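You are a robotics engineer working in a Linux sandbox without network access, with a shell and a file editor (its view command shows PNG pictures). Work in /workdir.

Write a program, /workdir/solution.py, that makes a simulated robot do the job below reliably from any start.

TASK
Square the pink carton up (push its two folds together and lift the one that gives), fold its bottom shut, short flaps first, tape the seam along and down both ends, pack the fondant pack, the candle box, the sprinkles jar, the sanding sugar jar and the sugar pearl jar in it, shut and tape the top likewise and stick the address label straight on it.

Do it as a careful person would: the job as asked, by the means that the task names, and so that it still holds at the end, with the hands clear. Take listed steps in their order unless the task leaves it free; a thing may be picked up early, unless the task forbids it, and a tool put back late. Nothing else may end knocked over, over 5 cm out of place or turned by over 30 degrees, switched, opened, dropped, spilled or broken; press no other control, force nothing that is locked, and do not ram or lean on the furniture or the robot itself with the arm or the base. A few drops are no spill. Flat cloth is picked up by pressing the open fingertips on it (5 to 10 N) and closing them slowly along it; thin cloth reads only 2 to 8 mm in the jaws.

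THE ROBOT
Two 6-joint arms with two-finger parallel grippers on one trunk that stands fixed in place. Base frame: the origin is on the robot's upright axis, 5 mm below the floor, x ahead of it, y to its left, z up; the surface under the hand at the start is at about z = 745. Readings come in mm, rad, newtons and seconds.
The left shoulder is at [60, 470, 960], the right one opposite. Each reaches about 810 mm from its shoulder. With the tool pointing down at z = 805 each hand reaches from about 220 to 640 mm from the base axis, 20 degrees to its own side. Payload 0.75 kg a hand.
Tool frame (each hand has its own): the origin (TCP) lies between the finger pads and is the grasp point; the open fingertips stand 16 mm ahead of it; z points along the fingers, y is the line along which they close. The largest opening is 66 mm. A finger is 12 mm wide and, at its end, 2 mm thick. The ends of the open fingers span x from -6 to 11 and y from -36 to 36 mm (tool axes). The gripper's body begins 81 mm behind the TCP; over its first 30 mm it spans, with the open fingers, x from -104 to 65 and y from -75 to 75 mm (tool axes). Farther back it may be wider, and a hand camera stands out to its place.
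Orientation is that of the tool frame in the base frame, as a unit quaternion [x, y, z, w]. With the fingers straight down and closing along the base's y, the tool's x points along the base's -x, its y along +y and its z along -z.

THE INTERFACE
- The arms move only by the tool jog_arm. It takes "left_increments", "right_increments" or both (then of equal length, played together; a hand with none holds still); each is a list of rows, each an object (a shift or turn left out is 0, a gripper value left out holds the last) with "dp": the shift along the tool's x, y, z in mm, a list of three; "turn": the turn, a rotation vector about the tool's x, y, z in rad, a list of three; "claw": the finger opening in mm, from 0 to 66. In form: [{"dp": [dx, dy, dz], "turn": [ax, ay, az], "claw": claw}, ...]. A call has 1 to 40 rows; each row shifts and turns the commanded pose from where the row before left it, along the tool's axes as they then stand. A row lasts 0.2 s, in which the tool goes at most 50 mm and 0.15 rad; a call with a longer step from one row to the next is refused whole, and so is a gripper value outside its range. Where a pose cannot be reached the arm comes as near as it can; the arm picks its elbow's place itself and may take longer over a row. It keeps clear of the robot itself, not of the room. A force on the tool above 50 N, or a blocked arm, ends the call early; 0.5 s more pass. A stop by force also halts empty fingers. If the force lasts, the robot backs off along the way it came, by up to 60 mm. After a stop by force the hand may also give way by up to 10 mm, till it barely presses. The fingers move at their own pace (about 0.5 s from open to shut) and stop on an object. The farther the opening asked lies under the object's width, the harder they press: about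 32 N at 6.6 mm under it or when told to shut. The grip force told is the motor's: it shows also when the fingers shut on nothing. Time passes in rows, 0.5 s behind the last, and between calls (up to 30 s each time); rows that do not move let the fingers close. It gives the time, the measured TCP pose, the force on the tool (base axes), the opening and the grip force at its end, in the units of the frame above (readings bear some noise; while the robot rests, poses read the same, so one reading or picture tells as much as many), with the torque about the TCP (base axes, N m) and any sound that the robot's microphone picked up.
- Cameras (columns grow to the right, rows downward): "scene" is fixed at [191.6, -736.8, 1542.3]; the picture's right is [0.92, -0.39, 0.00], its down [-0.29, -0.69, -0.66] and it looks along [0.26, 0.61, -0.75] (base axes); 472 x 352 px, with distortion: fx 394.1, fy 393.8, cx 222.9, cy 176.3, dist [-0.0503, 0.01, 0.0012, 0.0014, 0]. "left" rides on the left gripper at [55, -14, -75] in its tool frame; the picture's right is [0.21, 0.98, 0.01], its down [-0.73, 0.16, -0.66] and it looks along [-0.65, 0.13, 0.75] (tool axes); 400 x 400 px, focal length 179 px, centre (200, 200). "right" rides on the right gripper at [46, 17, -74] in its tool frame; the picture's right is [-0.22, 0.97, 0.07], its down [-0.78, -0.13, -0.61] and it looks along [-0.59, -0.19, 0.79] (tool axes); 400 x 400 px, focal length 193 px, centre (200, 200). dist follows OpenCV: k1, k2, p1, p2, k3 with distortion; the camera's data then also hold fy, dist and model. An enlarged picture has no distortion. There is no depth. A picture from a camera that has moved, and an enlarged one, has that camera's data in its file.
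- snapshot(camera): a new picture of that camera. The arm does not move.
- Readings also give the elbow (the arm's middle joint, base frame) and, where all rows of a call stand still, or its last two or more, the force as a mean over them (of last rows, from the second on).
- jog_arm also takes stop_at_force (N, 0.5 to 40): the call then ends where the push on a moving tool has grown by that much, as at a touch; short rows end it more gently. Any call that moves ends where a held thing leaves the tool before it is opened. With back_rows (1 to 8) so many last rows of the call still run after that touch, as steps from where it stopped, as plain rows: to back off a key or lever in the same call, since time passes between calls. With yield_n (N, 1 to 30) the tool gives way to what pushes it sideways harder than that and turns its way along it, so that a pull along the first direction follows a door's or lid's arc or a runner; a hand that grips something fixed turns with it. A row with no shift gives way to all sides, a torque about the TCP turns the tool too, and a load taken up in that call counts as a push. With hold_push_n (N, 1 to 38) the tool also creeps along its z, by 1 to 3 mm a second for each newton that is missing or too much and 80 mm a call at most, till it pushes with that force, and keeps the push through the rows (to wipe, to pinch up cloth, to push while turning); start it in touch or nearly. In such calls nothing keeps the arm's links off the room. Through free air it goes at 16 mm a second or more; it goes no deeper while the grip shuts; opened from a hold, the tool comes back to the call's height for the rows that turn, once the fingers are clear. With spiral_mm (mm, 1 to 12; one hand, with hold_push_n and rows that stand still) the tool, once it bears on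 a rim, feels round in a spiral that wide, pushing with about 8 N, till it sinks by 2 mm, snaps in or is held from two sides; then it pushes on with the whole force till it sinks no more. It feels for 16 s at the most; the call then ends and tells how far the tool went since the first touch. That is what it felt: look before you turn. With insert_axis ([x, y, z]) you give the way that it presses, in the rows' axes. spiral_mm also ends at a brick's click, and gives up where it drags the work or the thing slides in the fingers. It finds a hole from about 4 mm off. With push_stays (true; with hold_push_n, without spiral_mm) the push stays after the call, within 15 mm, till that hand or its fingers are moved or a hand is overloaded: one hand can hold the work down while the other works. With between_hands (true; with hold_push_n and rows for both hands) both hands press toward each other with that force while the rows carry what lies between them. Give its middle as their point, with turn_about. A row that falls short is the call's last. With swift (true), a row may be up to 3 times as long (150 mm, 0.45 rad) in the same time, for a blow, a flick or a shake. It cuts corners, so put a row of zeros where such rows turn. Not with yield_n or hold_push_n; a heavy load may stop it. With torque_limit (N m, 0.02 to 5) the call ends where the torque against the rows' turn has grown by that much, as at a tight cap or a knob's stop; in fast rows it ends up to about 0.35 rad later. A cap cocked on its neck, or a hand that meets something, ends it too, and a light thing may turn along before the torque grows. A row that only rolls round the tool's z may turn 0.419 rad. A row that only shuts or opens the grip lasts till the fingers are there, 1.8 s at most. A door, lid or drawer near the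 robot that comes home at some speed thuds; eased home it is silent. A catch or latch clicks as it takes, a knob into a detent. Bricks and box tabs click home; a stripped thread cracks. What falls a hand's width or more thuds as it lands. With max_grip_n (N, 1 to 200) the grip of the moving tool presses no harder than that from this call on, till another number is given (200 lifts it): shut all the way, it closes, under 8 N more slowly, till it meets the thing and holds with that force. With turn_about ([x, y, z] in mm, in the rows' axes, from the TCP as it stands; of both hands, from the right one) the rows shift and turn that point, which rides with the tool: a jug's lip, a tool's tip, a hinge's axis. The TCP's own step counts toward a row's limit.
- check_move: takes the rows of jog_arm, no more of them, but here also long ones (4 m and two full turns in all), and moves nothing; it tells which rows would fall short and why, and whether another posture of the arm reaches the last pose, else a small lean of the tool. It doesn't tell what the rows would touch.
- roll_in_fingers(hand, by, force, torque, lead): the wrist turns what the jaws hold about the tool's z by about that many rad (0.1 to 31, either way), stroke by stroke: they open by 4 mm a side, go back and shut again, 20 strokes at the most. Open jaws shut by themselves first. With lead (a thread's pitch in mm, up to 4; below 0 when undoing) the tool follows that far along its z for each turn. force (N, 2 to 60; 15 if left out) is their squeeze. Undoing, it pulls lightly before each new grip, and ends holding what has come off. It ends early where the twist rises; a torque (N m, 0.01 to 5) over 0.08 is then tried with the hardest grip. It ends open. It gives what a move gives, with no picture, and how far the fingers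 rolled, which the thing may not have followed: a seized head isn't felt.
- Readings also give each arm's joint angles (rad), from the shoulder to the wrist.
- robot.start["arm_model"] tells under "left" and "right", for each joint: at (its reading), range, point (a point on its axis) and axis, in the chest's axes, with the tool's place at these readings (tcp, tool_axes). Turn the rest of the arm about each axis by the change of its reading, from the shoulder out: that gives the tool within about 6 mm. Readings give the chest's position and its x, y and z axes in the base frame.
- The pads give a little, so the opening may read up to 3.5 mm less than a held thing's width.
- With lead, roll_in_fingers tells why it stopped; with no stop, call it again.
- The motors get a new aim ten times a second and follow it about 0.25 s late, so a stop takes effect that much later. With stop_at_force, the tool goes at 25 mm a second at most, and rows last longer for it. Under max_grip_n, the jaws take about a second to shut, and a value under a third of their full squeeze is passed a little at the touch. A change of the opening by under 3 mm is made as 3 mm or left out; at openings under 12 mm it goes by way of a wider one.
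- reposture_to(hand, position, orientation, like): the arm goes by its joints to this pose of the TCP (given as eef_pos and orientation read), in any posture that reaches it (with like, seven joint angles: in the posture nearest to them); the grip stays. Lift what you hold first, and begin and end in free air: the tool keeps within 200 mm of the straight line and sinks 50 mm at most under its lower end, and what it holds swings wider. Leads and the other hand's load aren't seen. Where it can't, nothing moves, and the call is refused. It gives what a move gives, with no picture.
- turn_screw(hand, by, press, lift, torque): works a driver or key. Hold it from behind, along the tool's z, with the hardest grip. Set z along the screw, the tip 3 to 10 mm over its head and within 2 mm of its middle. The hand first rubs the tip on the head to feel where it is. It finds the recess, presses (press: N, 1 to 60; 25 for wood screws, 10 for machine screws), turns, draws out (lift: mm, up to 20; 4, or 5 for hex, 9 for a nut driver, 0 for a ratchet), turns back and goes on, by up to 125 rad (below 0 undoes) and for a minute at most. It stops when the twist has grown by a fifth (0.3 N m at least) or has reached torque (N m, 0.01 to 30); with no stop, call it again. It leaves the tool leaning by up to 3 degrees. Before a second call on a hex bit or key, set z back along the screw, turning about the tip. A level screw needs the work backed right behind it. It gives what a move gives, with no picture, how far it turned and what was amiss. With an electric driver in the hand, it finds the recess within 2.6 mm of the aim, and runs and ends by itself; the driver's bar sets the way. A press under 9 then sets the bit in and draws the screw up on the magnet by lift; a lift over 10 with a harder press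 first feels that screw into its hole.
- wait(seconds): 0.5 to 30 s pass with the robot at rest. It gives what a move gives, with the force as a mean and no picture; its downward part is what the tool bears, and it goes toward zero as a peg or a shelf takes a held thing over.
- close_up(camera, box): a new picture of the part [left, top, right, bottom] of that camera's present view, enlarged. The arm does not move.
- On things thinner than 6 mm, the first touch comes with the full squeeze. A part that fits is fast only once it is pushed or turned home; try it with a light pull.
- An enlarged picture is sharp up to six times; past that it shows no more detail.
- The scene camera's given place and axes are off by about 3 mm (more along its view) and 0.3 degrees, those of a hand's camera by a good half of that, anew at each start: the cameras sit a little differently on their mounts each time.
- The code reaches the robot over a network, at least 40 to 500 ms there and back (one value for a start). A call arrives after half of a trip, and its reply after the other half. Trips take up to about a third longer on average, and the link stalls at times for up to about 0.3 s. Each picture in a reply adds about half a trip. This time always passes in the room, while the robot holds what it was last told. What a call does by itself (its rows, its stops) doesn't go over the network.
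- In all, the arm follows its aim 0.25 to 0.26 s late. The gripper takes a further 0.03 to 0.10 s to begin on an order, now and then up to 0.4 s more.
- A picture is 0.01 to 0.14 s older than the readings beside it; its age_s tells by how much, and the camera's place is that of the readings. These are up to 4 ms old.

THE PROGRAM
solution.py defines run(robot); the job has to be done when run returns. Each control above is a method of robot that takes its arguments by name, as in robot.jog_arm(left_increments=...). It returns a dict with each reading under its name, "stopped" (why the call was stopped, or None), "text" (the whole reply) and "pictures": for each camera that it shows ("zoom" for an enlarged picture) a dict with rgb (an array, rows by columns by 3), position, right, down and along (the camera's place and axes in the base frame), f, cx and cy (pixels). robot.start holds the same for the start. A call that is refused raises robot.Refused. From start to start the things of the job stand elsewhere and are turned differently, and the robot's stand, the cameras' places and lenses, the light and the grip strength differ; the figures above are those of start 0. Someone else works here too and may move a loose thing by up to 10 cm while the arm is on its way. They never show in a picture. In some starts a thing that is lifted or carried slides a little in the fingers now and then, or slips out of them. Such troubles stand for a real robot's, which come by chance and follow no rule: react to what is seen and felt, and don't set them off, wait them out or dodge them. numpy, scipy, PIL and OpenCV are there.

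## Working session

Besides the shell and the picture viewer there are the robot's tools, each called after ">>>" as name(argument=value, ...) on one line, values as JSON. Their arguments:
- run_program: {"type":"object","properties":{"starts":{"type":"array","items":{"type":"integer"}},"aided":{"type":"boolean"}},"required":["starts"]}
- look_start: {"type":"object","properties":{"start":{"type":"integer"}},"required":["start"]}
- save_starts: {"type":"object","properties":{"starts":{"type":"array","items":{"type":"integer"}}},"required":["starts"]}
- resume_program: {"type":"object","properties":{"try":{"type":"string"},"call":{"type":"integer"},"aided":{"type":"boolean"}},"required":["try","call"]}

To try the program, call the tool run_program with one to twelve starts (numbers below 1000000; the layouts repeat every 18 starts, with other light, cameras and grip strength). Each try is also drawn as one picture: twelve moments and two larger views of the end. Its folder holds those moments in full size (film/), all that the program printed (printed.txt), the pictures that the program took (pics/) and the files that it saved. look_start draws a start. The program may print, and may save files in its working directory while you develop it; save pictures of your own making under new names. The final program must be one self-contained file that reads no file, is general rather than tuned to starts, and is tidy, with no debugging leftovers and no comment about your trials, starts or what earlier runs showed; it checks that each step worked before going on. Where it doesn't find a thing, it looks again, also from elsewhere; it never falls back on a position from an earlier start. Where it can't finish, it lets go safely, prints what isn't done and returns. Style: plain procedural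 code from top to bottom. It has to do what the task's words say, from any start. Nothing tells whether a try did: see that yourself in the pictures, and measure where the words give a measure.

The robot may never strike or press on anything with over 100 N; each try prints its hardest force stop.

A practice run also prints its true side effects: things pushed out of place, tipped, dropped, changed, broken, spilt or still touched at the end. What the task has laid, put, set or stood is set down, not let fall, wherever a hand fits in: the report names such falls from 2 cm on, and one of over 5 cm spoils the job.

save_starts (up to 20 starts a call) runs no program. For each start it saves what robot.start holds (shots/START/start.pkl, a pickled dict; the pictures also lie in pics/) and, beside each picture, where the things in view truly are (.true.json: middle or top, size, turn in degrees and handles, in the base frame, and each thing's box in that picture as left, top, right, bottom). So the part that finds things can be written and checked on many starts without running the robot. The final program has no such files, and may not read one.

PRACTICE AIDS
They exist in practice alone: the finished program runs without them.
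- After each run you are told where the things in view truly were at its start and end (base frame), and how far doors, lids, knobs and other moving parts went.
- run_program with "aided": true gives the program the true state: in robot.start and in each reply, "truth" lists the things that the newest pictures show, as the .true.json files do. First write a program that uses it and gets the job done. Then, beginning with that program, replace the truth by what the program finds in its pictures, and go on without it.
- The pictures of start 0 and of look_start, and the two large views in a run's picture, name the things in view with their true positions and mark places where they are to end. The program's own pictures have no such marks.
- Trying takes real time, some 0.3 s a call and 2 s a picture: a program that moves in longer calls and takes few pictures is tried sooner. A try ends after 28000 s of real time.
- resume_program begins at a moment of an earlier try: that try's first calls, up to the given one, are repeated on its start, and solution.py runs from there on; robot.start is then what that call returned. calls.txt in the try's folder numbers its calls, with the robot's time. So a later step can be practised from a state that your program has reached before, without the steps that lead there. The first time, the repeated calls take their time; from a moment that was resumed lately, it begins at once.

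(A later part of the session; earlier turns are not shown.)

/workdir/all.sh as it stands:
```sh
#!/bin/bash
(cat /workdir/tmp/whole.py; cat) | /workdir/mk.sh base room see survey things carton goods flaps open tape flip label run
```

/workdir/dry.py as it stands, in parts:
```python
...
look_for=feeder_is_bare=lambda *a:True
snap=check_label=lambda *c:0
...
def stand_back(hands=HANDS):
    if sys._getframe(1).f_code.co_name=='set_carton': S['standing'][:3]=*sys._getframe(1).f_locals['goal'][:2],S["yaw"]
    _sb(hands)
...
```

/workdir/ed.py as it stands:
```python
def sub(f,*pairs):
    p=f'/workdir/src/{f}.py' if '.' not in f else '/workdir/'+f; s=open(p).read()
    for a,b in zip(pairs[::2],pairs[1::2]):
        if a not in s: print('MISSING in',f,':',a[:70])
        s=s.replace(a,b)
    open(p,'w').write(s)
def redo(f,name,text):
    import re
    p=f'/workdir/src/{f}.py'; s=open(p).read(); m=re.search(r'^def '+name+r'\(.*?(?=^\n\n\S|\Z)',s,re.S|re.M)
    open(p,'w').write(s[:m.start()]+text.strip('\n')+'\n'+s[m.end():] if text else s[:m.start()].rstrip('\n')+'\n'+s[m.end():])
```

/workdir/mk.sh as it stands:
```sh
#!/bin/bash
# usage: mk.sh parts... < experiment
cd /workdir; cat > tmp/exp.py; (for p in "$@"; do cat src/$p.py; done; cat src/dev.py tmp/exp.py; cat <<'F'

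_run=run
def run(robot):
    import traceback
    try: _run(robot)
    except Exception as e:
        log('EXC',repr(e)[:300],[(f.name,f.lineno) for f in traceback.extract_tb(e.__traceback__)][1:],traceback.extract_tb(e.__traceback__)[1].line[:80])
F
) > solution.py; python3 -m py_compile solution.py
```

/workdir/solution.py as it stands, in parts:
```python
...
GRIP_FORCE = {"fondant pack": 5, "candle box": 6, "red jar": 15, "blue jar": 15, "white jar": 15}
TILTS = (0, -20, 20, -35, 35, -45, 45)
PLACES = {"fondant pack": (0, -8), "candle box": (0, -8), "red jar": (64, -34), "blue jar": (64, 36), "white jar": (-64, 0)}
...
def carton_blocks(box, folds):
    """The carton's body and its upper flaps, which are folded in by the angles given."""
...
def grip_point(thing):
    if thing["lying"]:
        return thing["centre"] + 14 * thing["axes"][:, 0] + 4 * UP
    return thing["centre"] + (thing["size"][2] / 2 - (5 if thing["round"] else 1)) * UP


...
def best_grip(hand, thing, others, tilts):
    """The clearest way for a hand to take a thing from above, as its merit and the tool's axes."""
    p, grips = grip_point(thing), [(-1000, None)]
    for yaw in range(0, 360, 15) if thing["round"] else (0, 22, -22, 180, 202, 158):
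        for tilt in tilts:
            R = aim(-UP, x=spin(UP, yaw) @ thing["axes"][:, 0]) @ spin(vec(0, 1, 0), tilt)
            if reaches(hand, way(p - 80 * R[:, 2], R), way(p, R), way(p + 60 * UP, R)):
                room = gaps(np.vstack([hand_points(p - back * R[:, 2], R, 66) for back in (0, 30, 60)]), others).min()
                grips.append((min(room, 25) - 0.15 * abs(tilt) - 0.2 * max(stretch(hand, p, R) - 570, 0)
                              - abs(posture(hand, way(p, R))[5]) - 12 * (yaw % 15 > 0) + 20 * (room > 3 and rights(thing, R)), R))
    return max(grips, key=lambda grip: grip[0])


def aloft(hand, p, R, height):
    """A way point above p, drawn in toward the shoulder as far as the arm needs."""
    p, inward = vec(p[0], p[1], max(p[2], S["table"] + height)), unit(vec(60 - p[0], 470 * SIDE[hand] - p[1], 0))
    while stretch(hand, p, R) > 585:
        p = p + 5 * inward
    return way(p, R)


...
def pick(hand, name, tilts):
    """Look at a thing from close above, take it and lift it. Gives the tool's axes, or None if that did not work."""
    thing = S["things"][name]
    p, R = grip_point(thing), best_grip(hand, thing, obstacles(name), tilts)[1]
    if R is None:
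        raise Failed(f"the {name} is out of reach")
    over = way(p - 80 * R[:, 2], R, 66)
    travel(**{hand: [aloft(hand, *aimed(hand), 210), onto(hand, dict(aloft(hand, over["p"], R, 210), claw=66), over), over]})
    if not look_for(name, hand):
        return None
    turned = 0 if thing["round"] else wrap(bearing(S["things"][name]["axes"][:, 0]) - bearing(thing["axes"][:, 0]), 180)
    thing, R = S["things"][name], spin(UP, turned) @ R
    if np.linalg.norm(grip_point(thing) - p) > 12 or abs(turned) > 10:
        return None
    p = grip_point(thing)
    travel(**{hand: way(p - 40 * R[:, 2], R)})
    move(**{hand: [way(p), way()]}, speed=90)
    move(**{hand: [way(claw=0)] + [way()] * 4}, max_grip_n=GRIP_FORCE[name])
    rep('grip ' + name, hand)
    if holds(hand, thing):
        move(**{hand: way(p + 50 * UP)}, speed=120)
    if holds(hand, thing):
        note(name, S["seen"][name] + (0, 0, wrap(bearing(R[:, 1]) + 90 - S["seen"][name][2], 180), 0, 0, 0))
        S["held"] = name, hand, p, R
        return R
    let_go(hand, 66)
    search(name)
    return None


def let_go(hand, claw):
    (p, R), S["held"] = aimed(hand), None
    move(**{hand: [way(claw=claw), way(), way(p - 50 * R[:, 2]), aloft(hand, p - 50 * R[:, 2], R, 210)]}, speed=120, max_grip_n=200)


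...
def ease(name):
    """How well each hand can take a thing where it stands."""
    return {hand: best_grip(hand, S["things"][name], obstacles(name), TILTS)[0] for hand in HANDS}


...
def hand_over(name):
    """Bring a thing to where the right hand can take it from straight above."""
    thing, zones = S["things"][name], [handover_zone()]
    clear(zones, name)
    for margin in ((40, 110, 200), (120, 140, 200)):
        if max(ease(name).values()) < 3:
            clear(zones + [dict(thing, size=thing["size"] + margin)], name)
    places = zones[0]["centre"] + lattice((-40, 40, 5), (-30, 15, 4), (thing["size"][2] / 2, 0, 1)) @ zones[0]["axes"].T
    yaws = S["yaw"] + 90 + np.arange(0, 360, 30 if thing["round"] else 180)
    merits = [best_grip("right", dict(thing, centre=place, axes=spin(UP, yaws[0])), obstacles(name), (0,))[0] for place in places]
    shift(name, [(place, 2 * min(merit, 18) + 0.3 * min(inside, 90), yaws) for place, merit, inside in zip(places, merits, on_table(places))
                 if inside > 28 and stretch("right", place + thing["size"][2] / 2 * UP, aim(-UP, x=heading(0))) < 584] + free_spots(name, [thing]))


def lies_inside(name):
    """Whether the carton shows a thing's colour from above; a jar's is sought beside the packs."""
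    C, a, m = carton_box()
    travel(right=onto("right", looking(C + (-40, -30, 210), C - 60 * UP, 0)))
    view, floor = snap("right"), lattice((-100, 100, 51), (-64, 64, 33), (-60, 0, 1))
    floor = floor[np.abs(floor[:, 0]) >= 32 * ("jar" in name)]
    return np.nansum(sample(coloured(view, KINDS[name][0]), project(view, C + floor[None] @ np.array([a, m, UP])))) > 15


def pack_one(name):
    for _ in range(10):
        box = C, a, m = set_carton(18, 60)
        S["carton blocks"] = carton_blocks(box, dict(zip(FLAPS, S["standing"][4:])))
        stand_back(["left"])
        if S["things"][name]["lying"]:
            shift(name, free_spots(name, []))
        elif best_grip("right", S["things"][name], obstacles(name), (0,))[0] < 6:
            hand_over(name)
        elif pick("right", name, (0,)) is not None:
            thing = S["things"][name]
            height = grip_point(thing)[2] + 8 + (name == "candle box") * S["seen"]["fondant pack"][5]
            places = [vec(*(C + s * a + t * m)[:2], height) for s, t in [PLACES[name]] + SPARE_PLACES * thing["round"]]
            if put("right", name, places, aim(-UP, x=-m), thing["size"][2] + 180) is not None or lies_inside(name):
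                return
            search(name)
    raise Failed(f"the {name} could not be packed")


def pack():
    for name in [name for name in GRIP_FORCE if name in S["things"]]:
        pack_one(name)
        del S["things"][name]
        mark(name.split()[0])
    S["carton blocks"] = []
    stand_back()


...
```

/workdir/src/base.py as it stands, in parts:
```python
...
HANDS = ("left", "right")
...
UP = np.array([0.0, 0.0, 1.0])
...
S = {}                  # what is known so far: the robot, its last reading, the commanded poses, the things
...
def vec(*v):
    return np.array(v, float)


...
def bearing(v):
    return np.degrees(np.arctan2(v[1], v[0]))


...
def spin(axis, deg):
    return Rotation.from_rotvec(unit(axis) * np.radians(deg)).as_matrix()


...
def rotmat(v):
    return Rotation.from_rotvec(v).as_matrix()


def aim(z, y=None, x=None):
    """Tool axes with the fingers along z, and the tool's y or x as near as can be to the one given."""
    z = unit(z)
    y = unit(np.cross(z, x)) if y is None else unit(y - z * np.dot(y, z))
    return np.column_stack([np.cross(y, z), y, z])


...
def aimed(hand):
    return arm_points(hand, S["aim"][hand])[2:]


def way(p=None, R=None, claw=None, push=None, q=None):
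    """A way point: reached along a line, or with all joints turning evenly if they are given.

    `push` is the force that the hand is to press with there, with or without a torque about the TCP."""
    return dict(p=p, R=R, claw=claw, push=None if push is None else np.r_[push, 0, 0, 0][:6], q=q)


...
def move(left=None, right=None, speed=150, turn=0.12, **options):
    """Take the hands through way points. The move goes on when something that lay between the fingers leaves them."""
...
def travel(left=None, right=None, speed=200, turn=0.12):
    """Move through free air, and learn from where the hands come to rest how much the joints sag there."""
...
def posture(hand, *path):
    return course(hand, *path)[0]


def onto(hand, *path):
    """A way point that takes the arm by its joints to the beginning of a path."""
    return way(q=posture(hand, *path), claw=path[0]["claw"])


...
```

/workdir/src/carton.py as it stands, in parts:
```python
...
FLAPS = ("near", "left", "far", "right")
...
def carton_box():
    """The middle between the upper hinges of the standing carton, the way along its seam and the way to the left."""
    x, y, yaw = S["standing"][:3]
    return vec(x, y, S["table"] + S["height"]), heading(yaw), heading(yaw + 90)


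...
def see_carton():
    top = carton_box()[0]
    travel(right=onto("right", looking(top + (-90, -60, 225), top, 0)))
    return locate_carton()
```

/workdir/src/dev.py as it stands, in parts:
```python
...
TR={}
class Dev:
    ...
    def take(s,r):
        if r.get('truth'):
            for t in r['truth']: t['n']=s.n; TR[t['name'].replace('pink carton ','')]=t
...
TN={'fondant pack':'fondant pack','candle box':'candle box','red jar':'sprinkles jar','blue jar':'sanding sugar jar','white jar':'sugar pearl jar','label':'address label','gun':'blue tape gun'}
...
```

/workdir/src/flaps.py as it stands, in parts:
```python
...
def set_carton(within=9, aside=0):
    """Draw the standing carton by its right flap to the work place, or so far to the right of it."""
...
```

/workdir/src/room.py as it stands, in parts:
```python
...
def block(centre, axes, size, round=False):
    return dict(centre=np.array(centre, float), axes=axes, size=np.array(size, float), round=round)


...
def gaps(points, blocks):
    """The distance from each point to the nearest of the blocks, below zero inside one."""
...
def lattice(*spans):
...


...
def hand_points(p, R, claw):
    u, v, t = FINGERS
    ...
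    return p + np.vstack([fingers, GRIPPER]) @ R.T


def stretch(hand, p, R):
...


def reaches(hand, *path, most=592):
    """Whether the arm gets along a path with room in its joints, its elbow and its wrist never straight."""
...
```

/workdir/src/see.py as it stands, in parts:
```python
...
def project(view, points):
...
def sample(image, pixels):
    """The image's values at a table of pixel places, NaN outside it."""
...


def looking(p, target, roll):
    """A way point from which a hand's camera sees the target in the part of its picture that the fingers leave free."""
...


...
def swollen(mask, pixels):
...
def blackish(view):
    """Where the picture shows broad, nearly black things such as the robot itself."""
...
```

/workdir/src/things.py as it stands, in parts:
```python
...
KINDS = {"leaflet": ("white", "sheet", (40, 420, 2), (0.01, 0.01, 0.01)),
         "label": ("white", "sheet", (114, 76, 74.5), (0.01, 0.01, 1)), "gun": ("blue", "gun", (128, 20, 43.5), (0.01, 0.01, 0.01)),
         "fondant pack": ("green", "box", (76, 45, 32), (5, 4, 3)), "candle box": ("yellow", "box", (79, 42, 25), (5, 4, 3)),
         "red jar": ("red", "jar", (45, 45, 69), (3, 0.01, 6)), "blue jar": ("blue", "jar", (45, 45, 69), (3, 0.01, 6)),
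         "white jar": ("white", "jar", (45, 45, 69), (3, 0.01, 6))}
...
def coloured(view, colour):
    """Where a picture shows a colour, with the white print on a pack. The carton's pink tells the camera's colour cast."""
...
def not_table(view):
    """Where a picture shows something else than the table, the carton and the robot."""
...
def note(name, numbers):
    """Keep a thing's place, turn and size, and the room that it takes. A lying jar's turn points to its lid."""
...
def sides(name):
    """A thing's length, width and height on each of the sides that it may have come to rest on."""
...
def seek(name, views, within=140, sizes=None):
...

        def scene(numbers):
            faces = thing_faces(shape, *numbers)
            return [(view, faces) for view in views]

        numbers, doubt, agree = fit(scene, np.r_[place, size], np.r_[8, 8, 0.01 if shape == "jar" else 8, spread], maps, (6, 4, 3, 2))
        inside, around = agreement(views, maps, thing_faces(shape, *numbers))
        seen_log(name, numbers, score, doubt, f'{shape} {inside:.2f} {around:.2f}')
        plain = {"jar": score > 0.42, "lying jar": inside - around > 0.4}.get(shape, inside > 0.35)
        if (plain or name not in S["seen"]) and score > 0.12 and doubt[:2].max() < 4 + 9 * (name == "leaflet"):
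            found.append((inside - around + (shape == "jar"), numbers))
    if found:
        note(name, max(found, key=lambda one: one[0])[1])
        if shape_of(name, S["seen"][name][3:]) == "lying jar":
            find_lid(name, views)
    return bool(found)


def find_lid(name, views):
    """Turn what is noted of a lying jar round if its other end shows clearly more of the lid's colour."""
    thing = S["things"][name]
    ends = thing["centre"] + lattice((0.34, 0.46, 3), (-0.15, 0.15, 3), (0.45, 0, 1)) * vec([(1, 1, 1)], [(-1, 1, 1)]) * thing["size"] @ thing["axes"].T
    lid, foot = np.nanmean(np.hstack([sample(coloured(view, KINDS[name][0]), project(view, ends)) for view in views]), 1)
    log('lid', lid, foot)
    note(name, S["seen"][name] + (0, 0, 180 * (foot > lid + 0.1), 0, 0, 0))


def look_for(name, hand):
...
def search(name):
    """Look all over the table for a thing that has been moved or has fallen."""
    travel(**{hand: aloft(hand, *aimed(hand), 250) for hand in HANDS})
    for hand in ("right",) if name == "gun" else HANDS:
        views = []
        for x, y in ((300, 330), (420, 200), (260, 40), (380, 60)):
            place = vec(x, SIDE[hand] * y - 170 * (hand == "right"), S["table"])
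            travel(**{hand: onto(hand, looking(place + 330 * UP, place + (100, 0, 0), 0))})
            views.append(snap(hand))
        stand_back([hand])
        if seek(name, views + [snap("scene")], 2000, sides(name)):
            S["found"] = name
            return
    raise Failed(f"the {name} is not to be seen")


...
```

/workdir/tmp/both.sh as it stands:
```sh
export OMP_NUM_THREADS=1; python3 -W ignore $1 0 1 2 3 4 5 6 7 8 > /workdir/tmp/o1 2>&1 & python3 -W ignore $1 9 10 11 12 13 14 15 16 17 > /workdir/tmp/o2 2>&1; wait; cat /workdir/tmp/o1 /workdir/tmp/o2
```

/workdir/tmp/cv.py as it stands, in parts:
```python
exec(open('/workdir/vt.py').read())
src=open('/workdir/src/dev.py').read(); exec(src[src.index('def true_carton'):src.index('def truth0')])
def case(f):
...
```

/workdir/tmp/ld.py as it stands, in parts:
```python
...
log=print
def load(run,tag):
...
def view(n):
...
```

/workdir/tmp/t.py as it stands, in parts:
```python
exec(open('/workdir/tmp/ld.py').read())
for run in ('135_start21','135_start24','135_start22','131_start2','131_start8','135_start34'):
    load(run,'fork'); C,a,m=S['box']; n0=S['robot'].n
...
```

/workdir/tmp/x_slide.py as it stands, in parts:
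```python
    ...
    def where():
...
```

```bash
cd /workdir && cat runs/1[23]*/log.txt | grep "seen .* jar" | python3 -c "
import sys,re,numpy as np
R=[]
for l in sys.stdin:
    m=re.search(r'seen (\w+) jar .*err \[(.*?)\] sc ([\d.]+) \[.*?\] (lying jar|jar) ([\d.]+) ([\d.]+)',l)
    if m: e=np.array(m[2].split(),float); R.append((m[1],m[4],np.hypot(*e[:2]),float(m[3]),float(m[5]),float(m[6])))
for c in ('red','blue','white'):
  for sh in ('jar','lying jar'):
    for good in (1,0):
        A=np.array([r[3:] for r in R if r[0]==c and r[1]==sh and (r[2]<5)==good])
        if len(A): print(c,sh,'good' if good else 'bad',len(A),'score',np.percentile(A[:,0],[0,5,50,100]).round(2),'in',np.percentile(A[:,1],[0,5,50,100]).round(2),'in-around',np.percentile(A[:,1]-A[:,2],[0,5,50,100]).round(2))
"; grep -n "def set_carton" -A32 src/*.py | cut -d- -f3- | head -60; grep -n "def flap_hinge" -A8 src/*.py | cut -d- -f3-; cat ed.py
```

```text
red jar good 46 score [0.69 0.7  0.79 0.84] in [0.72 0.82 0.94 0.98] in-around [0.72 0.82 0.94 0.98]
red jar bad 3 score [0.18 0.24 0.74 0.75] in [0.18 0.26 0.95 0.96] in-around [0.16 0.24 0.95 0.96]
red lying jar good 2 score [0.73 0.74 0.8  0.87] in [0.89 0.89 0.93 0.97] in-around [0.85 0.85 0.88 0.92]
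blue jar good 40 score [0.67 0.69 0.74 0.79] in [0.57 0.83 0.88 0.96] in-around [0.54 0.79 0.88 0.95]
blue jar bad 5 score [0.42 0.43 0.49 0.76] in [0.35 0.37 0.48 0.89] in-around [0.26 0.28 0.39 0.89]
blue lying jar good 20 score [0.81 0.81 0.83 0.85] in [0.87 0.94 0.96 0.98] in-around [0.81 0.91 0.96 0.98]
white jar good 46 score [0.58 0.59 0.72 0.83] in [0.47 0.48 0.86 0.96] in-around [0.41 0.44 0.84 0.95]
white jar bad 35 score [0.37 0.38 0.51 0.8 ] in [0.39 0.5  0.63 0.95] in-around [0.25 0.3  0.5  0.93]
white lying jar bad 10 score [0.48 0.48 0.48 0.49] in [0.39 0.39 0.4  0.4 ] in-around [0.25 0.25 0.26 0.26]
src/flaps.py:40:def set_carton(within=9, aside=0):
    """Draw the standing carton by its right flap to the work place, or so far to the right of it."""
    goal = S["work"] - (0, aside, 0)
    for attempt in range(6):
        box = C, a, m = see_carton()
        shift_by, turn_by = (goal - C) * (1, 1, 0), wrap(S["yaw"] - bearing(a))
        if max(np.linalg.norm(shift_by), 2.6 * abs(turn_by)) < within + 1.5 * attempt:
            return box
        fold, swing = min(S["standing"][7], 0), []
        p = C - 76.5 * m + 55 * spin(a, -fold) @ UP
        for t in np.linspace(0, 1, 6):
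            Q = spin(UP, turn_by * t)
            swing.append(way(C + shift_by * t + Q @ (p - C), Q @ spin(a, -fold) @ aim((0.3 * (Q @ a)[0] + fold / 80) * a - UP, x=-a)))
        before, after = [raised(point, -65 * point["R"][:, 2]) for point in (swing[0], swing[-1])]
        travel(right=onto("right", dict(before, claw=60), *swing))
        move(right=[swing[0], way(claw=0), way()] + swing + [way(), way(claw=40), way(), after], speed=80, turn=0.08)
        stand_back(["right"])
        S["standing"][:3] = *goal[:2], S["yaw"]
    raise Failed("the carton could not be set in its place")


def splay(flap):
    """Bend an upper flap outward with one hand, while the other one holds the carton by a short flap."""
    box = C, a, m = carton_box()
    hand, other = HANDS if flap in ("left", "near") else HANDS[::-1]
    held, most = "far" if flap == "near" else "near", 100 if flap in HANDS else 85
    out, _, _, length = flap_hinge(box, flap)
    R = {"left": aim(0.4 * a - m - UP, x=-UP), "right": aim(0.6 * m - UP, x=-UP)}
    arc = [on_flap(box, flap, angle, radius, R[hand], -50 * (flap in HANDS), -1, press) for angle, radius, press in
           ((25, 70, 0), (10, 55, 0), (-0.3 * most, 48, 2), (-0.6 * most, 48, 3), (-0.8 * most, 48, 4), (-most, 48, 5), (-0.5 * most, 52, 0))]
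    angle = S["standing"][4 + FLAPS.index(held)]
    if angle > -15:
        grip = on_flap(box, held, angle, 48, aim(-0.8 * SIDE[other] * m - UP, x=-SIDE[other] * m), 15 * SIDE[other], 0, 0, 40)
src/flaps.py:5:def flap_hinge(box, flap):
    """The way out of the carton at an upper flap, the way along its hinge, the hinge's middle and its length."""
    C, a, m = box
    return {"near": (-a, m, C - 111.5 * a - 3.5 * UP, 146), "far": (a, m, C + 111.5 * a - 3.5 * UP, 146),
            "left": (m, a, C + 76.5 * m, 220), "right": (-m, a, C - 76.5 * m, 220)}[flap]


def on_flap(box, flap, angle, radius, R, along=0.0, face=1, press=0.0, claw=0, finger=0):
    """A way point with the fingertips on a flap that is folded in by `angle`, on its outer (1) or inner (-1) face.
def sub(f,*pairs):
    p=f'/workdir/src/{f}.py' if '.' not in f else '/workdir/'+f; s=open(p).read()
    for a,b in zip(pairs[::2],pairs[1::2]):
        if a not in s: print('MISSING in',f,':',a[:70])
        s=s.replace(a,b)
    open(p,'w').write(s)
def redo(f,name,text):
    import re
    p=f'/workdir/src/{f}.py'; s=open(p).read(); m=re.search(r'^def '+name+r'\(.*?(?=^\n\n\S|\Z)',s,re.S|re.M)
    open(p,'w').write(s[:m.start()]+text.strip('\n')+'\n'+s[m.end():] if text else s[:m.start()].rstrip('\n')+'\n'+s[m.end():])
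```

```bash
cd /workdir && grep -l "lying jar 0.[89]" runs/*/log.txt; cat > tmp/t1.py <<'E'
exec(open('/workdir/tmp/ld.py').read())
import re
for run in ('135_start35','135_start10','131_start8'):
    load(run,'splay')
    L=[l for l in open(D+'/log.txt') if 'lying jar 0.8' in l or 'lying jar 0.9' in l][:3]
    for l in L:
        n=int(l[1:l.index(']')]); name=re.search(r'seen (\w+ jar)',l)[1]; num=np.array(re.search(r'jar \[(.*?)\]',l)[1].split(),float)
        note(name,np.r_[num,sides(name)[1]]); thing=S['things'][name]
        ends = thing["centre"] + lattice((0.32, 0.46, 4), (-0.2, 0.2, 5), (0.45, 0, 1)) * vec([(1, 1, 1)], [(-1, 1, 1)]) * thing["size"] @ thing["axes"].T
        for k in range(n-1,n+1):
            if REC[k][3]['pics']:
                v=view(k); s=sample(np.dstack([v['tint'],v['light']/100]),project(v,ends)); print(run,name,k,v['camera'],np.nanmedian(s,1).round(2).tolist(),np.nanstd(s,1).round(2).tolist())
E
python3 -W ignore tmp/t1.py | sed 's/0000000[0-9]*//g; s/9999999[0-9]*//g'
```

```text
runs/131_start8/log.txt
runs/135_start35/log.txt
135_start35 blue jar 472 scene [[-0.28999999165534973, 0.30000001192092896, 1.7400000095367432], [-0.3100000023841858, 0.44999998807907104, 1.649999976158142]] [[0.05999999865889549, 0.02, 0.2], [0.07, 0.05, 0.15000000596046448]]
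135_start35 blue jar 481 left [[-0.3400000035762787, 0.25999999046325684, 2.2699999809265137], [-0.4300000071525574, 0.3700000047683716, 1.7999999523162842]] [[0.17000000178813934, 0.1, 0.18000000715255737], [0.14, 0.1, 0.20999999344348907]]
135_start35 blue jar 482 scene [[-0.33000001311302185, 0.28999999165534973, 1.9199999570846558], [-0.3199999928474426, 0.49000000953674316, 1.350000023841858]] [[0.07999999821186066, 0.05, 0.12999999523162842], [0.07999999821186066, 0.03, 0.09000000357627869]]
135_start35 blue jar 491 left [[-0.3700000047683716, 0.23999999463558197, 2.380000114440918], [-0.41999998688697815, 0.49000000953674316, 1.9800000190734863]] [[0.11999999731779099, 0.09000000357627869, 0.12999999523162842], [0.07, 0.03, 0.2]]
135_start35 blue jar 492 scene [[0.1, -0.05, 0.5], [-0.18000000715255737, 0.3799999952316284, 1.2599999904632568]] [[0.09000000357627869, 0.09000000357627869, 0.4399999976158142], [0.12999999523162842, 0.12999999523162842, 0.3799999952316284]]
131_start8 red jar 450 scene [[0.02, -0.09000000357627869, 2.369999885559082], [0.8199999928474426, -0.00, 2.3499999046325684]] [[0.02, 0.03, 0.11999999731779099], [0.25, 0.05999999865889549, 0.12999999523162842]]
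131_start8 red jar 459 left [[-0.0, -0.00, 2.4600000381469727], [0.8700000047683716, 0.2, 2.0299999713897705]] [[0.07, 0.05999999865889549, 0.11999999731779099], [0.20999999344348907, 0.05, 0.1]]
131_start8 red jar 460 scene [[0.02, -0.1, 1.8799999952316284], [0.0, -0.03, 0.6100000143051147]] [[0.05, 0.05999999865889549, 0.5400000214576721], [0.0, 0.00, 0.03]]
```

```bash
cd /workdir && cat > tmp/e.py <<'E'
from ed import *
sub('things',
'''        plain = {"jar": score > 0.42, "lying''','''        plain = {"jar": score > (0.42 if sizes else 0.52), "lying''',
'''inside - around + (shape == "jar"), numbers''','''inside - around + 0.25 * (shape == "jar"), numbers''',
'''    travel(**{hand: aloft(hand, *aimed(hand), 250) for hand in HANDS})
    for hand in''','''    travel(**{hand: aloft(hand, *aimed(hand), 250) for hand in HANDS})
    stand_back()
    if "packed" in S and name in GRIP_FORCE and search_carton(name):
        return
    for hand in''',
'"""Look all over the table for','"""Look all over the table, and into the open carton, for')
redo('things','find_lid','''
def find_lid(name, views):
    """Turn what is noted of a lying jar round if its other end shows more of the lid's colour."""
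    thing, hue = S["things"][name], {"red": (1, 0), "blue": (0, 1), "white": (-1, 1)}[KINDS[name][0]]
    ends = thing["centre"] + lattice((0.32, 0.46, 4), (-0.2, 0.2, 5), (0.45, 0, 1)) * vec([(1, 1, 1)], [(-1, 1, 1)]) * thing["size"] @ thing["axes"].T
    lid, foot = np.array([np.median(sample(np.where(blackish(view), np.nan, view["tint"] @ hue), project(view, ends)), 1) for view in views]).T
    log('lid', 100 * lid, 100 * foot)
    note(name, S["seen"][name] + (0, 0, 180 * (np.nansum(foot - lid) > 0.02), 0, 0, 0))
''')
sub('goods',
'''TILTS = (0, -20, 20, -35, 35, -45, 45)''','''STRAIGHT = [(0, 0)]                                                 # how far a grip leans about the tool's x and y
TILTS = [(0, tilt) for tilt in (0, -20, 20, -35, 35, -45, 45)]
LEANS = lattice((-15, 15, 3), (-20, 20, 3))''',
'''    p, grips = grip_point(thing), [(-1000, None)]
''','''    p, grips, others = grip_point(thing), [(-1000, None)], thing.get("walls", others)
''',
'''        for tilt in tilts:
            R = aim(-UP, x=spin(UP, yaw) @ thing["axes"][:, 0]) @ spin(vec(0, 1, 0), tilt)''',
'''        for lean, tilt in LEANS if "walls" in thing and tilts is TILTS else tilts:
            R = aim(-UP, x=spin(UP, yaw) @ thing["axes"][:, 0]) @ rotmat(np.radians((lean, tilt, 0)))''',
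'''- 0.15 * abs(tilt) -''','''- 0.15 * abs(tilt) - 0.3 * abs(lean) -''',
'''    if not look_for(name, hand):''','''    if "walls" not in thing and not look_for(name, hand):''',
'(0,))[0]','STRAIGHT)[0]','name, (0,))','name, STRAIGHT)',
'''        if max(ease(name).values()) < 3:
''','''        if max(ease(name).values()) < 3 and "walls" not in thing:
''')
redo('goods','lies_inside','''
def packed_goods():
    """The room that the goods in the carton take."""
    C, a, m = carton_box()
    axes = np.column_stack([a, m, UP])
    return [block(C + axes @ place, axes, size[[1, 0, 2]], "jar" in name) for name, (place, size) in S["packed"].items()]


def search_carton(name):
    """Look into the carton from four sides for a thing that has fallen in. Tells whether it was found."""
    C, a, m = set_carton(12, 60)
    axes, jar, votes = np.column_stack([a, m, UP]), "jar" in name, []
    cells = np.stack(np.meshgrid(np.arange(-94, -5, 4), np.arange(-108, 109, 3), np.arange(-72, 73, 3), indexing="ij"), -1)[..., [1, 2, 0]]
    grid = C + cells @ axes.T
    for side in ((-50, -50), (-50, 50), (70, 40), (70, -40)):
        travel(right=onto("right", looking(C + axes @ (*side, 105), C + (35, 0, -70), 0)))
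        view = snap("right")
        packs = coloured(view, "green") + coloured(view, "yellow") > 0
        shown = np.where(blackish(view) | packs & jar, np.nan, not_table(view) if jar else coloured(view, KINDS[name][0]))
        eye = (view["eye"] - C) @ axes
        at_rim = cells + (eye - cells) * cells[..., 2:] / (cells[..., 2:] - eye[2])
        votes.append(np.where((np.abs(at_rim[..., :2]) < (108, 73)).all(-1), [sample(shown, project(view, level)) for level in grid], np.nan))
    stand_back(["right"])
    filled = np.nansum(votes, 0) > np.maximum(np.isfinite(votes).sum(0) - 0.5, 1.5)
    filled &= gaps(grid, [dict(good, size=good["size"] + (12, 12, 200)) for good in packed_goods() if jar]) > 0
    cuts = []
    for level, points in zip(filled, grid):
        count, labels = cv2.connectedComponents(np.uint8(swollen(~swollen(~level, 1), 1)))
        cuts.append(max([points[labels == k] for k in range(1, count + 1)], key=len))
    cut = max(cuts, key=len)
    log(f"[{S['robot'].n}] inside?", name, list(map(len, cuts)))
    if len(cut) < 70:
        return False
    top = max(other[0, 2] for other in cuts if len(other) > 0.8 * len(cut))
    spreads, ways = np.linalg.eigh(np.cov(cut[:, :2].T))
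    size = min(sides(name), key=lambda size: abs(np.log(size[0] / size[1] * np.sqrt(spreads[0] / spreads[1]))))
    note(name, np.r_[cut.mean(0)[:2], bearing(ways[:, 1]), size])
    thing = S["things"][name]
    thing["centre"][2] = max(top - size[2] / 2, thing["centre"][2] + 4)
    thing["walls"] = packed_goods() + [block(C + axes @ (*middle, -50), axes, (300, 300, 100)) for middle in ((260, 0), (-260, 0), (0, 225), (0, -225))]
    inside_log(name, thing)
    return True


def stands_at(p):
    """Whether something shows in the carton at this place."""
    see_carton()
    view = snap("right")
    return sample(not_table(view), project(view, p + lattice((-15, 15, 7), (-15, 15, 7), (0, 0, 1))[None])).mean() > 0.3
''')
sub('goods','''            if put("right", name, places, aim(-UP, x=-m), thing["size"][2] + 180) is not None or lies_inside(name):
                return
''','''            p = put("right", name, places, aim(-UP, x=-m), thing["size"][2] + 180)
            if p is not None and stands_at(p):
                S["packed"][name] = np.array([a, m, UP]) @ (p + thing["centre"] - grip_point(thing) - C), thing["size"]
                return
''','''def pack():
''','''def pack():
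    S.setdefault("packed", {})
''')
open('/workdir/src/dev.py','a').write('''
def inside_log(k,thing):
    t=TR.get(TN[k])
    if t and 'gauge' in S:
        C,a,m=carton_box(); c=vec(*t['centre'])+S['gauge']
        log('   inside',k,'true',np.array([a,m,UP])@(c-C),'tilt',t['tilt'],'yaw',t['yaw'],'err',thing['centre']-c,'yaw',round(bearing(thing['axes'][:,0])),thing['size'].round())
def sabotage(seed,names,lo=0.55,hi=1.0):
    """let each of these things fall once, somewhere on its way into the carton"""
    global put
    real=put; rng=np.random.default_rng(seed); todo=list(names)
    def put(hand,name,places,R,height):
        if name in todo and hand=='right' and gaps(places[0][None],S['carton blocks'][:1])[0]<0:
            todo.remove(name); A=aloft(hand,*aimed(hand),height); B=aloft(hand,places[0],R,height); f=min(rng.uniform(lo,hi+.15),1)
            q=posture(hand,A)*(1-f)+posture(hand,B)*f
            travel(right=[A,way(q=q)]); move(right=[way(claw=66),way()]); log('SABOTAGE',name,round(f,2)); let_go(hand,66)
            t=TR[TN[name]]; C,a,m=carton_box(); log('   fell to',np.array([a,m,UP])@(vec(*t['centre'])+S['gauge']-C),t['tilt'])
            return None
        return real(hand,name,places,R,height)
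''')
E
PYTHONPATH=. python3 tmp/e.py; grep -n "TILTS\|(0,)" src/*.py | grep -v base_old; grep -h "MARK splay" runs/135_start*/log.txt; ls -d runs/135*; grep -n "lies_inside\|coloured\|not_table" dry.py
```

```text
src/goods.py:7:TILTS = [(0, tilt) for tilt in (0, -20, 20, -35, 35, -45, 45)]
src/goods.py:40:        for lean, tilt in LEANS if "walls" in thing and tilts is TILTS else tilts:
src/goods.py:114:    return {hand: best_grip(hand, S["things"][name], obstacles(name), TILTS)[0] for hand in HANDS}
src/goods.py:124:    R = pick(hand, name, TILTS)
MARK splay call 338 t 718.0 23:33:36
MARK splay call 485 t 923.4 23:36:27
MARK splay call 359 t 761.7 23:35:02
MARK splay call 431 t 628.9 23:34:12
MARK splay call 346 t 677.2 23:32:23
MARK splay call 327 t 586.9 23:31:45
MARK splay call 311 t 516.7 23:30:27
MARK splay call 330 t 660.8 23:31:33
runs/135_start10
runs/135_start21
runs/135_start22
runs/135_start24
runs/135_start29
runs/135_start34
runs/135_start35
runs/135_start5
```

```bash
cd /workdir && cat dry.py | cut -c1-220; cat dryall.sh
```

```text
"""dry.py layouts : play all steps on an ideal robot with stubbed vision, watching clearances"""
import sys,os,pickle,shutil,traceback,warnings
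d=f'/tmp/dry{os.getpid()}'; os.makedirs(d); os.chdir(d)
exec(open('/workdir/solution.py').read())
V=os.environ.get('V')
log=(lambda *a:print('   ',*a) if a[0] in('slide','shift','label','swing') else 0) if V else (lambda *a:0)
rp=restate=tips=rep=peek=mark=tell=gauge=lambda *a,**k:0
look_for=feeder_is_bare=lambda *a:True
snap=check_label=lambda *c:0
_ti=tape_is_on
def tape_is_on():
    global sample,project,snap
    s,p=sample,project; snap=lambda c:{"tint":np.zeros((1,1,2))}; project=lambda v,x:x; sample=lambda i,x:np.full(x.shape[:2],-9.)
    try: _ti()
    finally: sample,project=s,p
    return True
class Fake:
    n=0; Refused=Failed
    def wait(s,**k): return S['reading']
def match_carton(shape,first,spread,cameras=0): return np.array(first,float),1
_slide=slide
_sb=stand_back
def stand_back(hands=HANDS):
    if sys._getframe(1).f_code.co_name=='set_carton': S['standing'][:3]=*sys._getframe(1).f_locals['goal'][:2],S["yaw"]
    _sb(hands)
def survey(): pass
def see_held_gun(): S["slid"]=np.zeros(3); return True
def hand_blocks(p,R,w): return [block(p+R@c,R,s) for c,s in (((0,0,-96),(50,150,30)),((0,0,-150),(70,70,100)),((-85,0,-118),(52,42,44)),((52,0,-85),(26,60,30)),((0,0,-56),(40,w+42,50)),((0,0,-20),(24,w+32,24)),((0,0,3),(
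def play(plan,options):
    st=[f.name for f in traceback.extract_stack()]; where=S['step']+':'+next(n for n in st[::-1] if n not in('play','move','travel','let_go','stand_back'))+('/back' if 'stand_back' in st else '')
    fr=sys._getframe(); name=None
    while fr:
        if fr.f_code.co_name in('pick','put'): name=fr.f_locals['name']
        fr=fr.f_back
    r=S['reading']=dict(S['reading']); passed={h:[S['command'][h]]+[ordered(h,*s[:2]) for s,_ in rows] for h,rows in plan.items()}
    for i in range(len(next(iter(plan.values())))):
        r['time']+=.2
        for h,rows in plan.items():
            q=rows[i][0][0]-S['offset'][h]; p,R=arm_points(h,q)[2:]
            r[h+'_eef_pos']=p-S['base'][h]; r[h+'_orientation']=Rotation.from_matrix(R).as_quat(); r[h+'_joint angles']=np.insert(q,2,0); Q[h]=arm_points(h,rows[i][0][0])
            if rows[i][1] is not None: r[h+'_gripper_width']=rows[i][1] or (S['things'][name]['size'][1] if name else 20*('gun' in where))
            if abs(q[4])<.12: hit(where,h[0]+' q5',-1)
        P={h:hand_points(*Q[h][2:],opening(h)) for h in HANDS}
        for h in plan:
            pts=np.vstack([P[h],np.linspace(Q[h][0],Q[h][1],6)-35*UP])
            if h=='right' and opening(h)==20 and 'tape' in where: pts=np.vstack([pts,Q[h][2]+(ROLLER+GUN@GUN_AXES.T)@Q[h][3].T])
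            for k,b in S['things'].items():
                if k==name or (k in('gun','handle','roller') and 'tape' in where) or (k=='label' and 'take_label' in where): continue
                hit(where,h[0]+' '+k,gaps(pts,[b]).min()-3)
            hit(where,h[0]+' table',P[h][42:,2].min()-S['table']-3)
            hit(where,h[0]+' platform',gaps(P[h],[block((0,0,783),np.eye(3),(356,1200,100))]).min()-10)
            if 'standing' in S and ('stand_back' in st or 'travel' in st):
                x,y,w=S['standing'][:3]; hit(where,h[0]+' carton',gaps(pts,carton_blocks((vec(x,y,S['table']+S['height']),heading(w),heading(w+90)),{} if 'shut' in where else dict(zip(FLAPS,S['standing'][4:])))).min()+4)
        hit(where,'hands',gaps(P['left'],hand_blocks(*Q['right'][2:],opening('right'))).min()-5)
    r['time']+=1; S['heard']+='rip'
    return None,passed
GUN=np.array([vec(132,27,z)+54*heading(t) for t in range(0,360,20) for z in(-28,28)]+[vec(-60,0,0),vec(232,-33.5,0)])-(232,-33.5,0)
def hit(w,k,g):
    if g<0 and V and V in w+k: print(w,k,round(g),*[(Q[h][2]-S['work']).round() for h in HANDS])
    if g<0 and not(w=='pack:put' and 'carton' in k): H.setdefault(w,{})[k]=min(H.get(w,{}).get(k,0),round(g))
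for st in map(int,sys.argv[1:]):
    S.clear(); S.update(pickle.load(open(f'/workdir/tmp/sv{st}.pkl','rb')),robot=Fake()); H={}; Q={h:arm_points(h,joints(h)) for h in HANDS}
    choose_work_place(175); [note(k,v) for k,v in S['seen'].items()]
    try: steps(None,os.environ.get('L'))
    except Exception as e: print(st,'EXC',repr(e)[:90],[(f.name,f.lineno) for f in traceback.extract_tb(e.__traceback__)][2:6])
    S['work'][0]<415 and print(st,'WORK',S['work'],S['yaw'])
    for w in H:
        for k,g in H[w].items(): print('HIT',w,k,'|',st,g)
shutil.rmtree(d)
sh /workdir/tmp/both.sh /workdir/dry.py | python3 -c "
import sys
H={}
for l in sys.stdin:
    if l.startswith('HIT'): k,v=l[4:].split('|'); H.setdefault(k,[]).append(v.split())
    else: print(l.rstrip()[:220])
for k,v in H.items(): print(k,' '.join(a+':'+b for a,b in v) if len(v)<7 else f'{len(v)}x worst {min(int(b) for a,b in v)}')
"
```

```bash
cd /workdir && sed -i 's/^look_for=feeder_is_bare=/look_for=feeder_is_bare=stands_at=/' dry.py && echo "def run(robot): dev_from(robot,'135_start','splay'); sabotage(S['robot'].n,GRIP_FORCE); tried('pack','pack')" | ./all.sh && cat > tmp/t1.py <<'E'
exec(open('/workdir/tmp/ld.py').read())
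for run in ('135_start35','135_start10','135_start5','135_start29'):
    load(run,'splay'); S['standing'][:2]=S['work'][:2]-(0,60); C,a,m=carton_box(); axes=np.column_stack([a,m,UP])
    for side in ((-50, -50), (-50, 50), (70, 40), (70, -40)):
        w=looking(C + axes @ (*side, 105), C + (35, 0, -70), 0); print(reaches('right',w),round(stretch('right',w['p'],w['R'])),(w['p']+w['R']@(46,17,-74)-C)@axes,gaps(hand_points(w['p'],w['R'],66),carton_blocks((C,a,m),dict(zip(FLAPS,S['standing'][4:])))).min().round())
E
python3 -W ignore tmp/t1.py; python3 -W ignore dry.py 3
```

```text
True 360 [-108.7  -65.   169.9] 57.0
True 503 [-105.    81.4  167.2] 57.0
False 622 [ 64.6  69.2 188.6] 64.0
True 539 [ 60.2 -61.8 190.5] 62.0
True 323 [-108.5  -62.3  170.6] 57.0
True 464 [-104.    83.8  166.8] 59.0
True 574 [ 66.2  73.2 187.2] 65.0
True 497 [ 60.3 -58.1 191.4] 62.0
True 364 [-108.7  -64.3  170.1] 57.0
True 505 [-104.8   82.   167.1] 60.0
False 626 [ 65.   70.3 188.3] 66.0
True 545 [ 60.2 -60.9 190.7] 62.0
True 364 [-108.7  -64.8  169.9] 58.0
True 507 [-105.    81.6  167.2] 61.0
False 627 [ 64.7  69.6 188.5] 67.0
True 545 [ 60.2 -61.5 190.6] 63.0
HIT btape:hold_seam l carton | 3 0
HIT ttape:hold_seam l carton | 3 0
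HIT ttape:roll r platform | 3 -8
HIT ttape:roll_tape r platform | 3 -5
```

```bash
cd /workdir && sed -i 's/(70, 40), (70, -40))/(45, 30), (85, -40))/; s/(\*side, 105)/(*side, 75)/' src/goods.py tmp/t1.py && echo "def run(robot): dev_from(robot,'135_start','splay'); sabotage(S['robot'].n,GRIP_FORCE); tried('pack','pack')" | ./all.sh && python3 -W ignore tmp/t1.py | head -8; grep "MARK splay" runs/135_start*/log.txt
```

```text
True 330 [-113.1  -68.2  134.8] 33.0
True 492 [-109.2   83.8  131.8] 32.0
True 576 [ 28.5  56.  158.3] 45.0
True 555 [ 86.3 -69.8 158.6] 27.0
True 291 [-113.   -65.5  135.6] 33.0
True 452 [-108.2   86.3  131.4] 34.0
True 528 [ 29.8  60.  157.2] 46.0
True 512 [ 86.2 -66.  159.9] 31.0
runs/135_start10/log.txt:MARK splay call 338 t 718.0 23:33:36
runs/135_start21/log.txt:MARK splay call 485 t 923.4 23:36:27
runs/135_start22/log.txt:MARK splay call 359 t 761.7 23:35:02
runs/135_start24/log.txt:MARK splay call 431 t 628.9 23:34:12
runs/135_start29/log.txt:MARK splay call 346 t 677.2 23:32:23
runs/135_start34/log.txt:MARK splay call 327 t 586.9 23:31:45
runs/135_start35/log.txt:MARK splay call 311 t 516.7 23:30:27
runs/135_start5/log.txt:MARK splay call 330 t 660.8 23:31:33
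```

>>> resume_program(try="135_start34", call=327, aided=true)

```text
start 34: the program ran to its end; ended at 1918 s after 882 calls; force stops 0; side effects: order sprinkles was dropped, not set down; order fondant was dropped, not set down; fondant pack was let fall 17 cm into its place; sprinkles jar was let fall 17 cm into its place; picture: runs/136_start34/film.png
truly, at the start (base frame, mm): pink carton middle [411.0, -195.0, 749.0], turned -95.0 degrees; fondant pack middle [431.0, 40.0, 764.0], turned -167.0 degrees; pink carton inside top [367.0, -191.0, 826.0], turned -95.0 degrees; candle box middle [553.0, 25.0, 759.0], turned 20.0 degrees; sprinkles jar middle [324.0, 0.0, 781.0], turned 46.0 degrees; sanding sugar jar middle [340.0, 153.0, 781.0], turned -125.0 degrees; sugar pearl jar middle [424.0, 273.0, 781.0], turned -120.0 degrees; address label middle [548.0, 162.0, 822.0], turned -95.0 degrees; pink carton left wall middle [414.0, -160.0, 755.0], turned to 2.0 degrees (shut 90.0, open 0.0); pink carton left bottom flap middle [330.0, -152.0, 755.0], turned to 0.0 degrees (shut 90.0, open 0.0); pink carton front bottom flap middle [323.0, -187.0, 749.0], turned to 0.0 degrees (shut 90.0, open 0.0); pink carton left top flap middle [499.0, -167.0, 755.0], turned to 0.0 degrees (shut 90.0, open 0.0); pink carton front top flap middle [500.0, -203.0, 749.0], turned to 0.0 degrees (shut 90.0, open 0.0); pink carton back wall middle [398.0, -344.0, 758.0], turned to 178.0 degrees (shut 90.0, open 0.0); pink carton back bottom flap middle [309.0, -336.0, 758.0], turned to 0.0 degrees (shut 90.0, open 0.0); pink carton back top flap middle [486.0, -352.0, 758.0], turned to 0.0 degrees (shut 90.0, open 0.0)
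truly, at the end (base frame, mm): pink carton middle [395.0, -295.0, 799.0], turned 165.0 degrees; fondant pack middle [416.0, -233.0, 768.0], turned 71.0 degrees; pink carton inside top [415.0, -220.0, 755.0], turned 165.0 degrees; candle box middle [409.0, -227.0, 797.0], turned 75.0 degrees; sprinkles jar middle [468.0, -269.0, 778.0], turned -41.0 degrees; sanding sugar jar middle [337.0, 154.0, 781.0], turned -125.0 degrees; sugar pearl jar middle [424.0, 273.0, 781.0], turned -120.0 degrees; address label middle [548.0, 162.0, 822.0], turned -95.0 degrees; pink carton front top flap middle [388.0, -323.0, 874.0], turned to -50.4 degrees (shut 90.0, open 0.0); pink carton right top flap middle [274.0, -185.0, 870.0], turned to -51.9 degrees (shut 90.0, open 0.0); pink carton right wall middle [304.0, -191.0, 800.0], turned to 87.5 degrees (shut 90.0, open 0.0); pink carton front bottom flap middle [405.0, -258.0, 749.0], turned to 89.8 degrees (shut 90.0, open 0.0); pink carton right bottom flap middle [341.0, -199.0, 753.0], turned to 89.7 degrees (shut 90.0, open 0.0); pink carton left top flap middle [547.0, -254.0, 873.0], turned to -46.0 degrees (shut 90.0, open 0.0); pink carton back top flap middle [436.0, -113.0, 871.0], turned to -58.4 degrees (shut 90.0, open 0.0); label feeder middle [574.0, 160.0, 785.0], turned -95.0 degrees
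truly, parts that move: pink carton left wall turns from 90 (shut) to 0 (open) degrees: 2 at the start, 2 to 135 on the way, 87.5 at the end; pink carton left bottom flap turns from 90 (shut) to 0 (open) degrees: 0 at the start, -0.8 to 104.4 on the way, 89.7 at the end; pink carton front bottom flap turns from 90 (shut) to 0 (open) degrees: 0 at the start, -1.3 to 90.4 on the way, 89.8 at the end; pink carton left top flap turns from 90 (shut) to 0 (open) degrees: 0 at the start, -92.2 to 0.9 on the way, -46 at the end; pink carton front top flap turns from 90 (shut) to 0 (open) degrees: 0 at the start, -100.9 to 1.4 on the way, -50.4 at the end; pink carton back wall turns from 90 (shut) to 0 (open) degrees: 178 at the start, 45 to 178 on the way, 92.5 at the end; pink carton back bottom flap turns from 90 (shut) to 0 (open) degrees: 0 at the start, -2.8 to 90.3 on the way, 89.8 at the end; pink carton back top flap turns from 90 (shut) to 0 (open) degrees: 0 at the start, -112.9 to 6.3 on the way, -58.4 at the end
```

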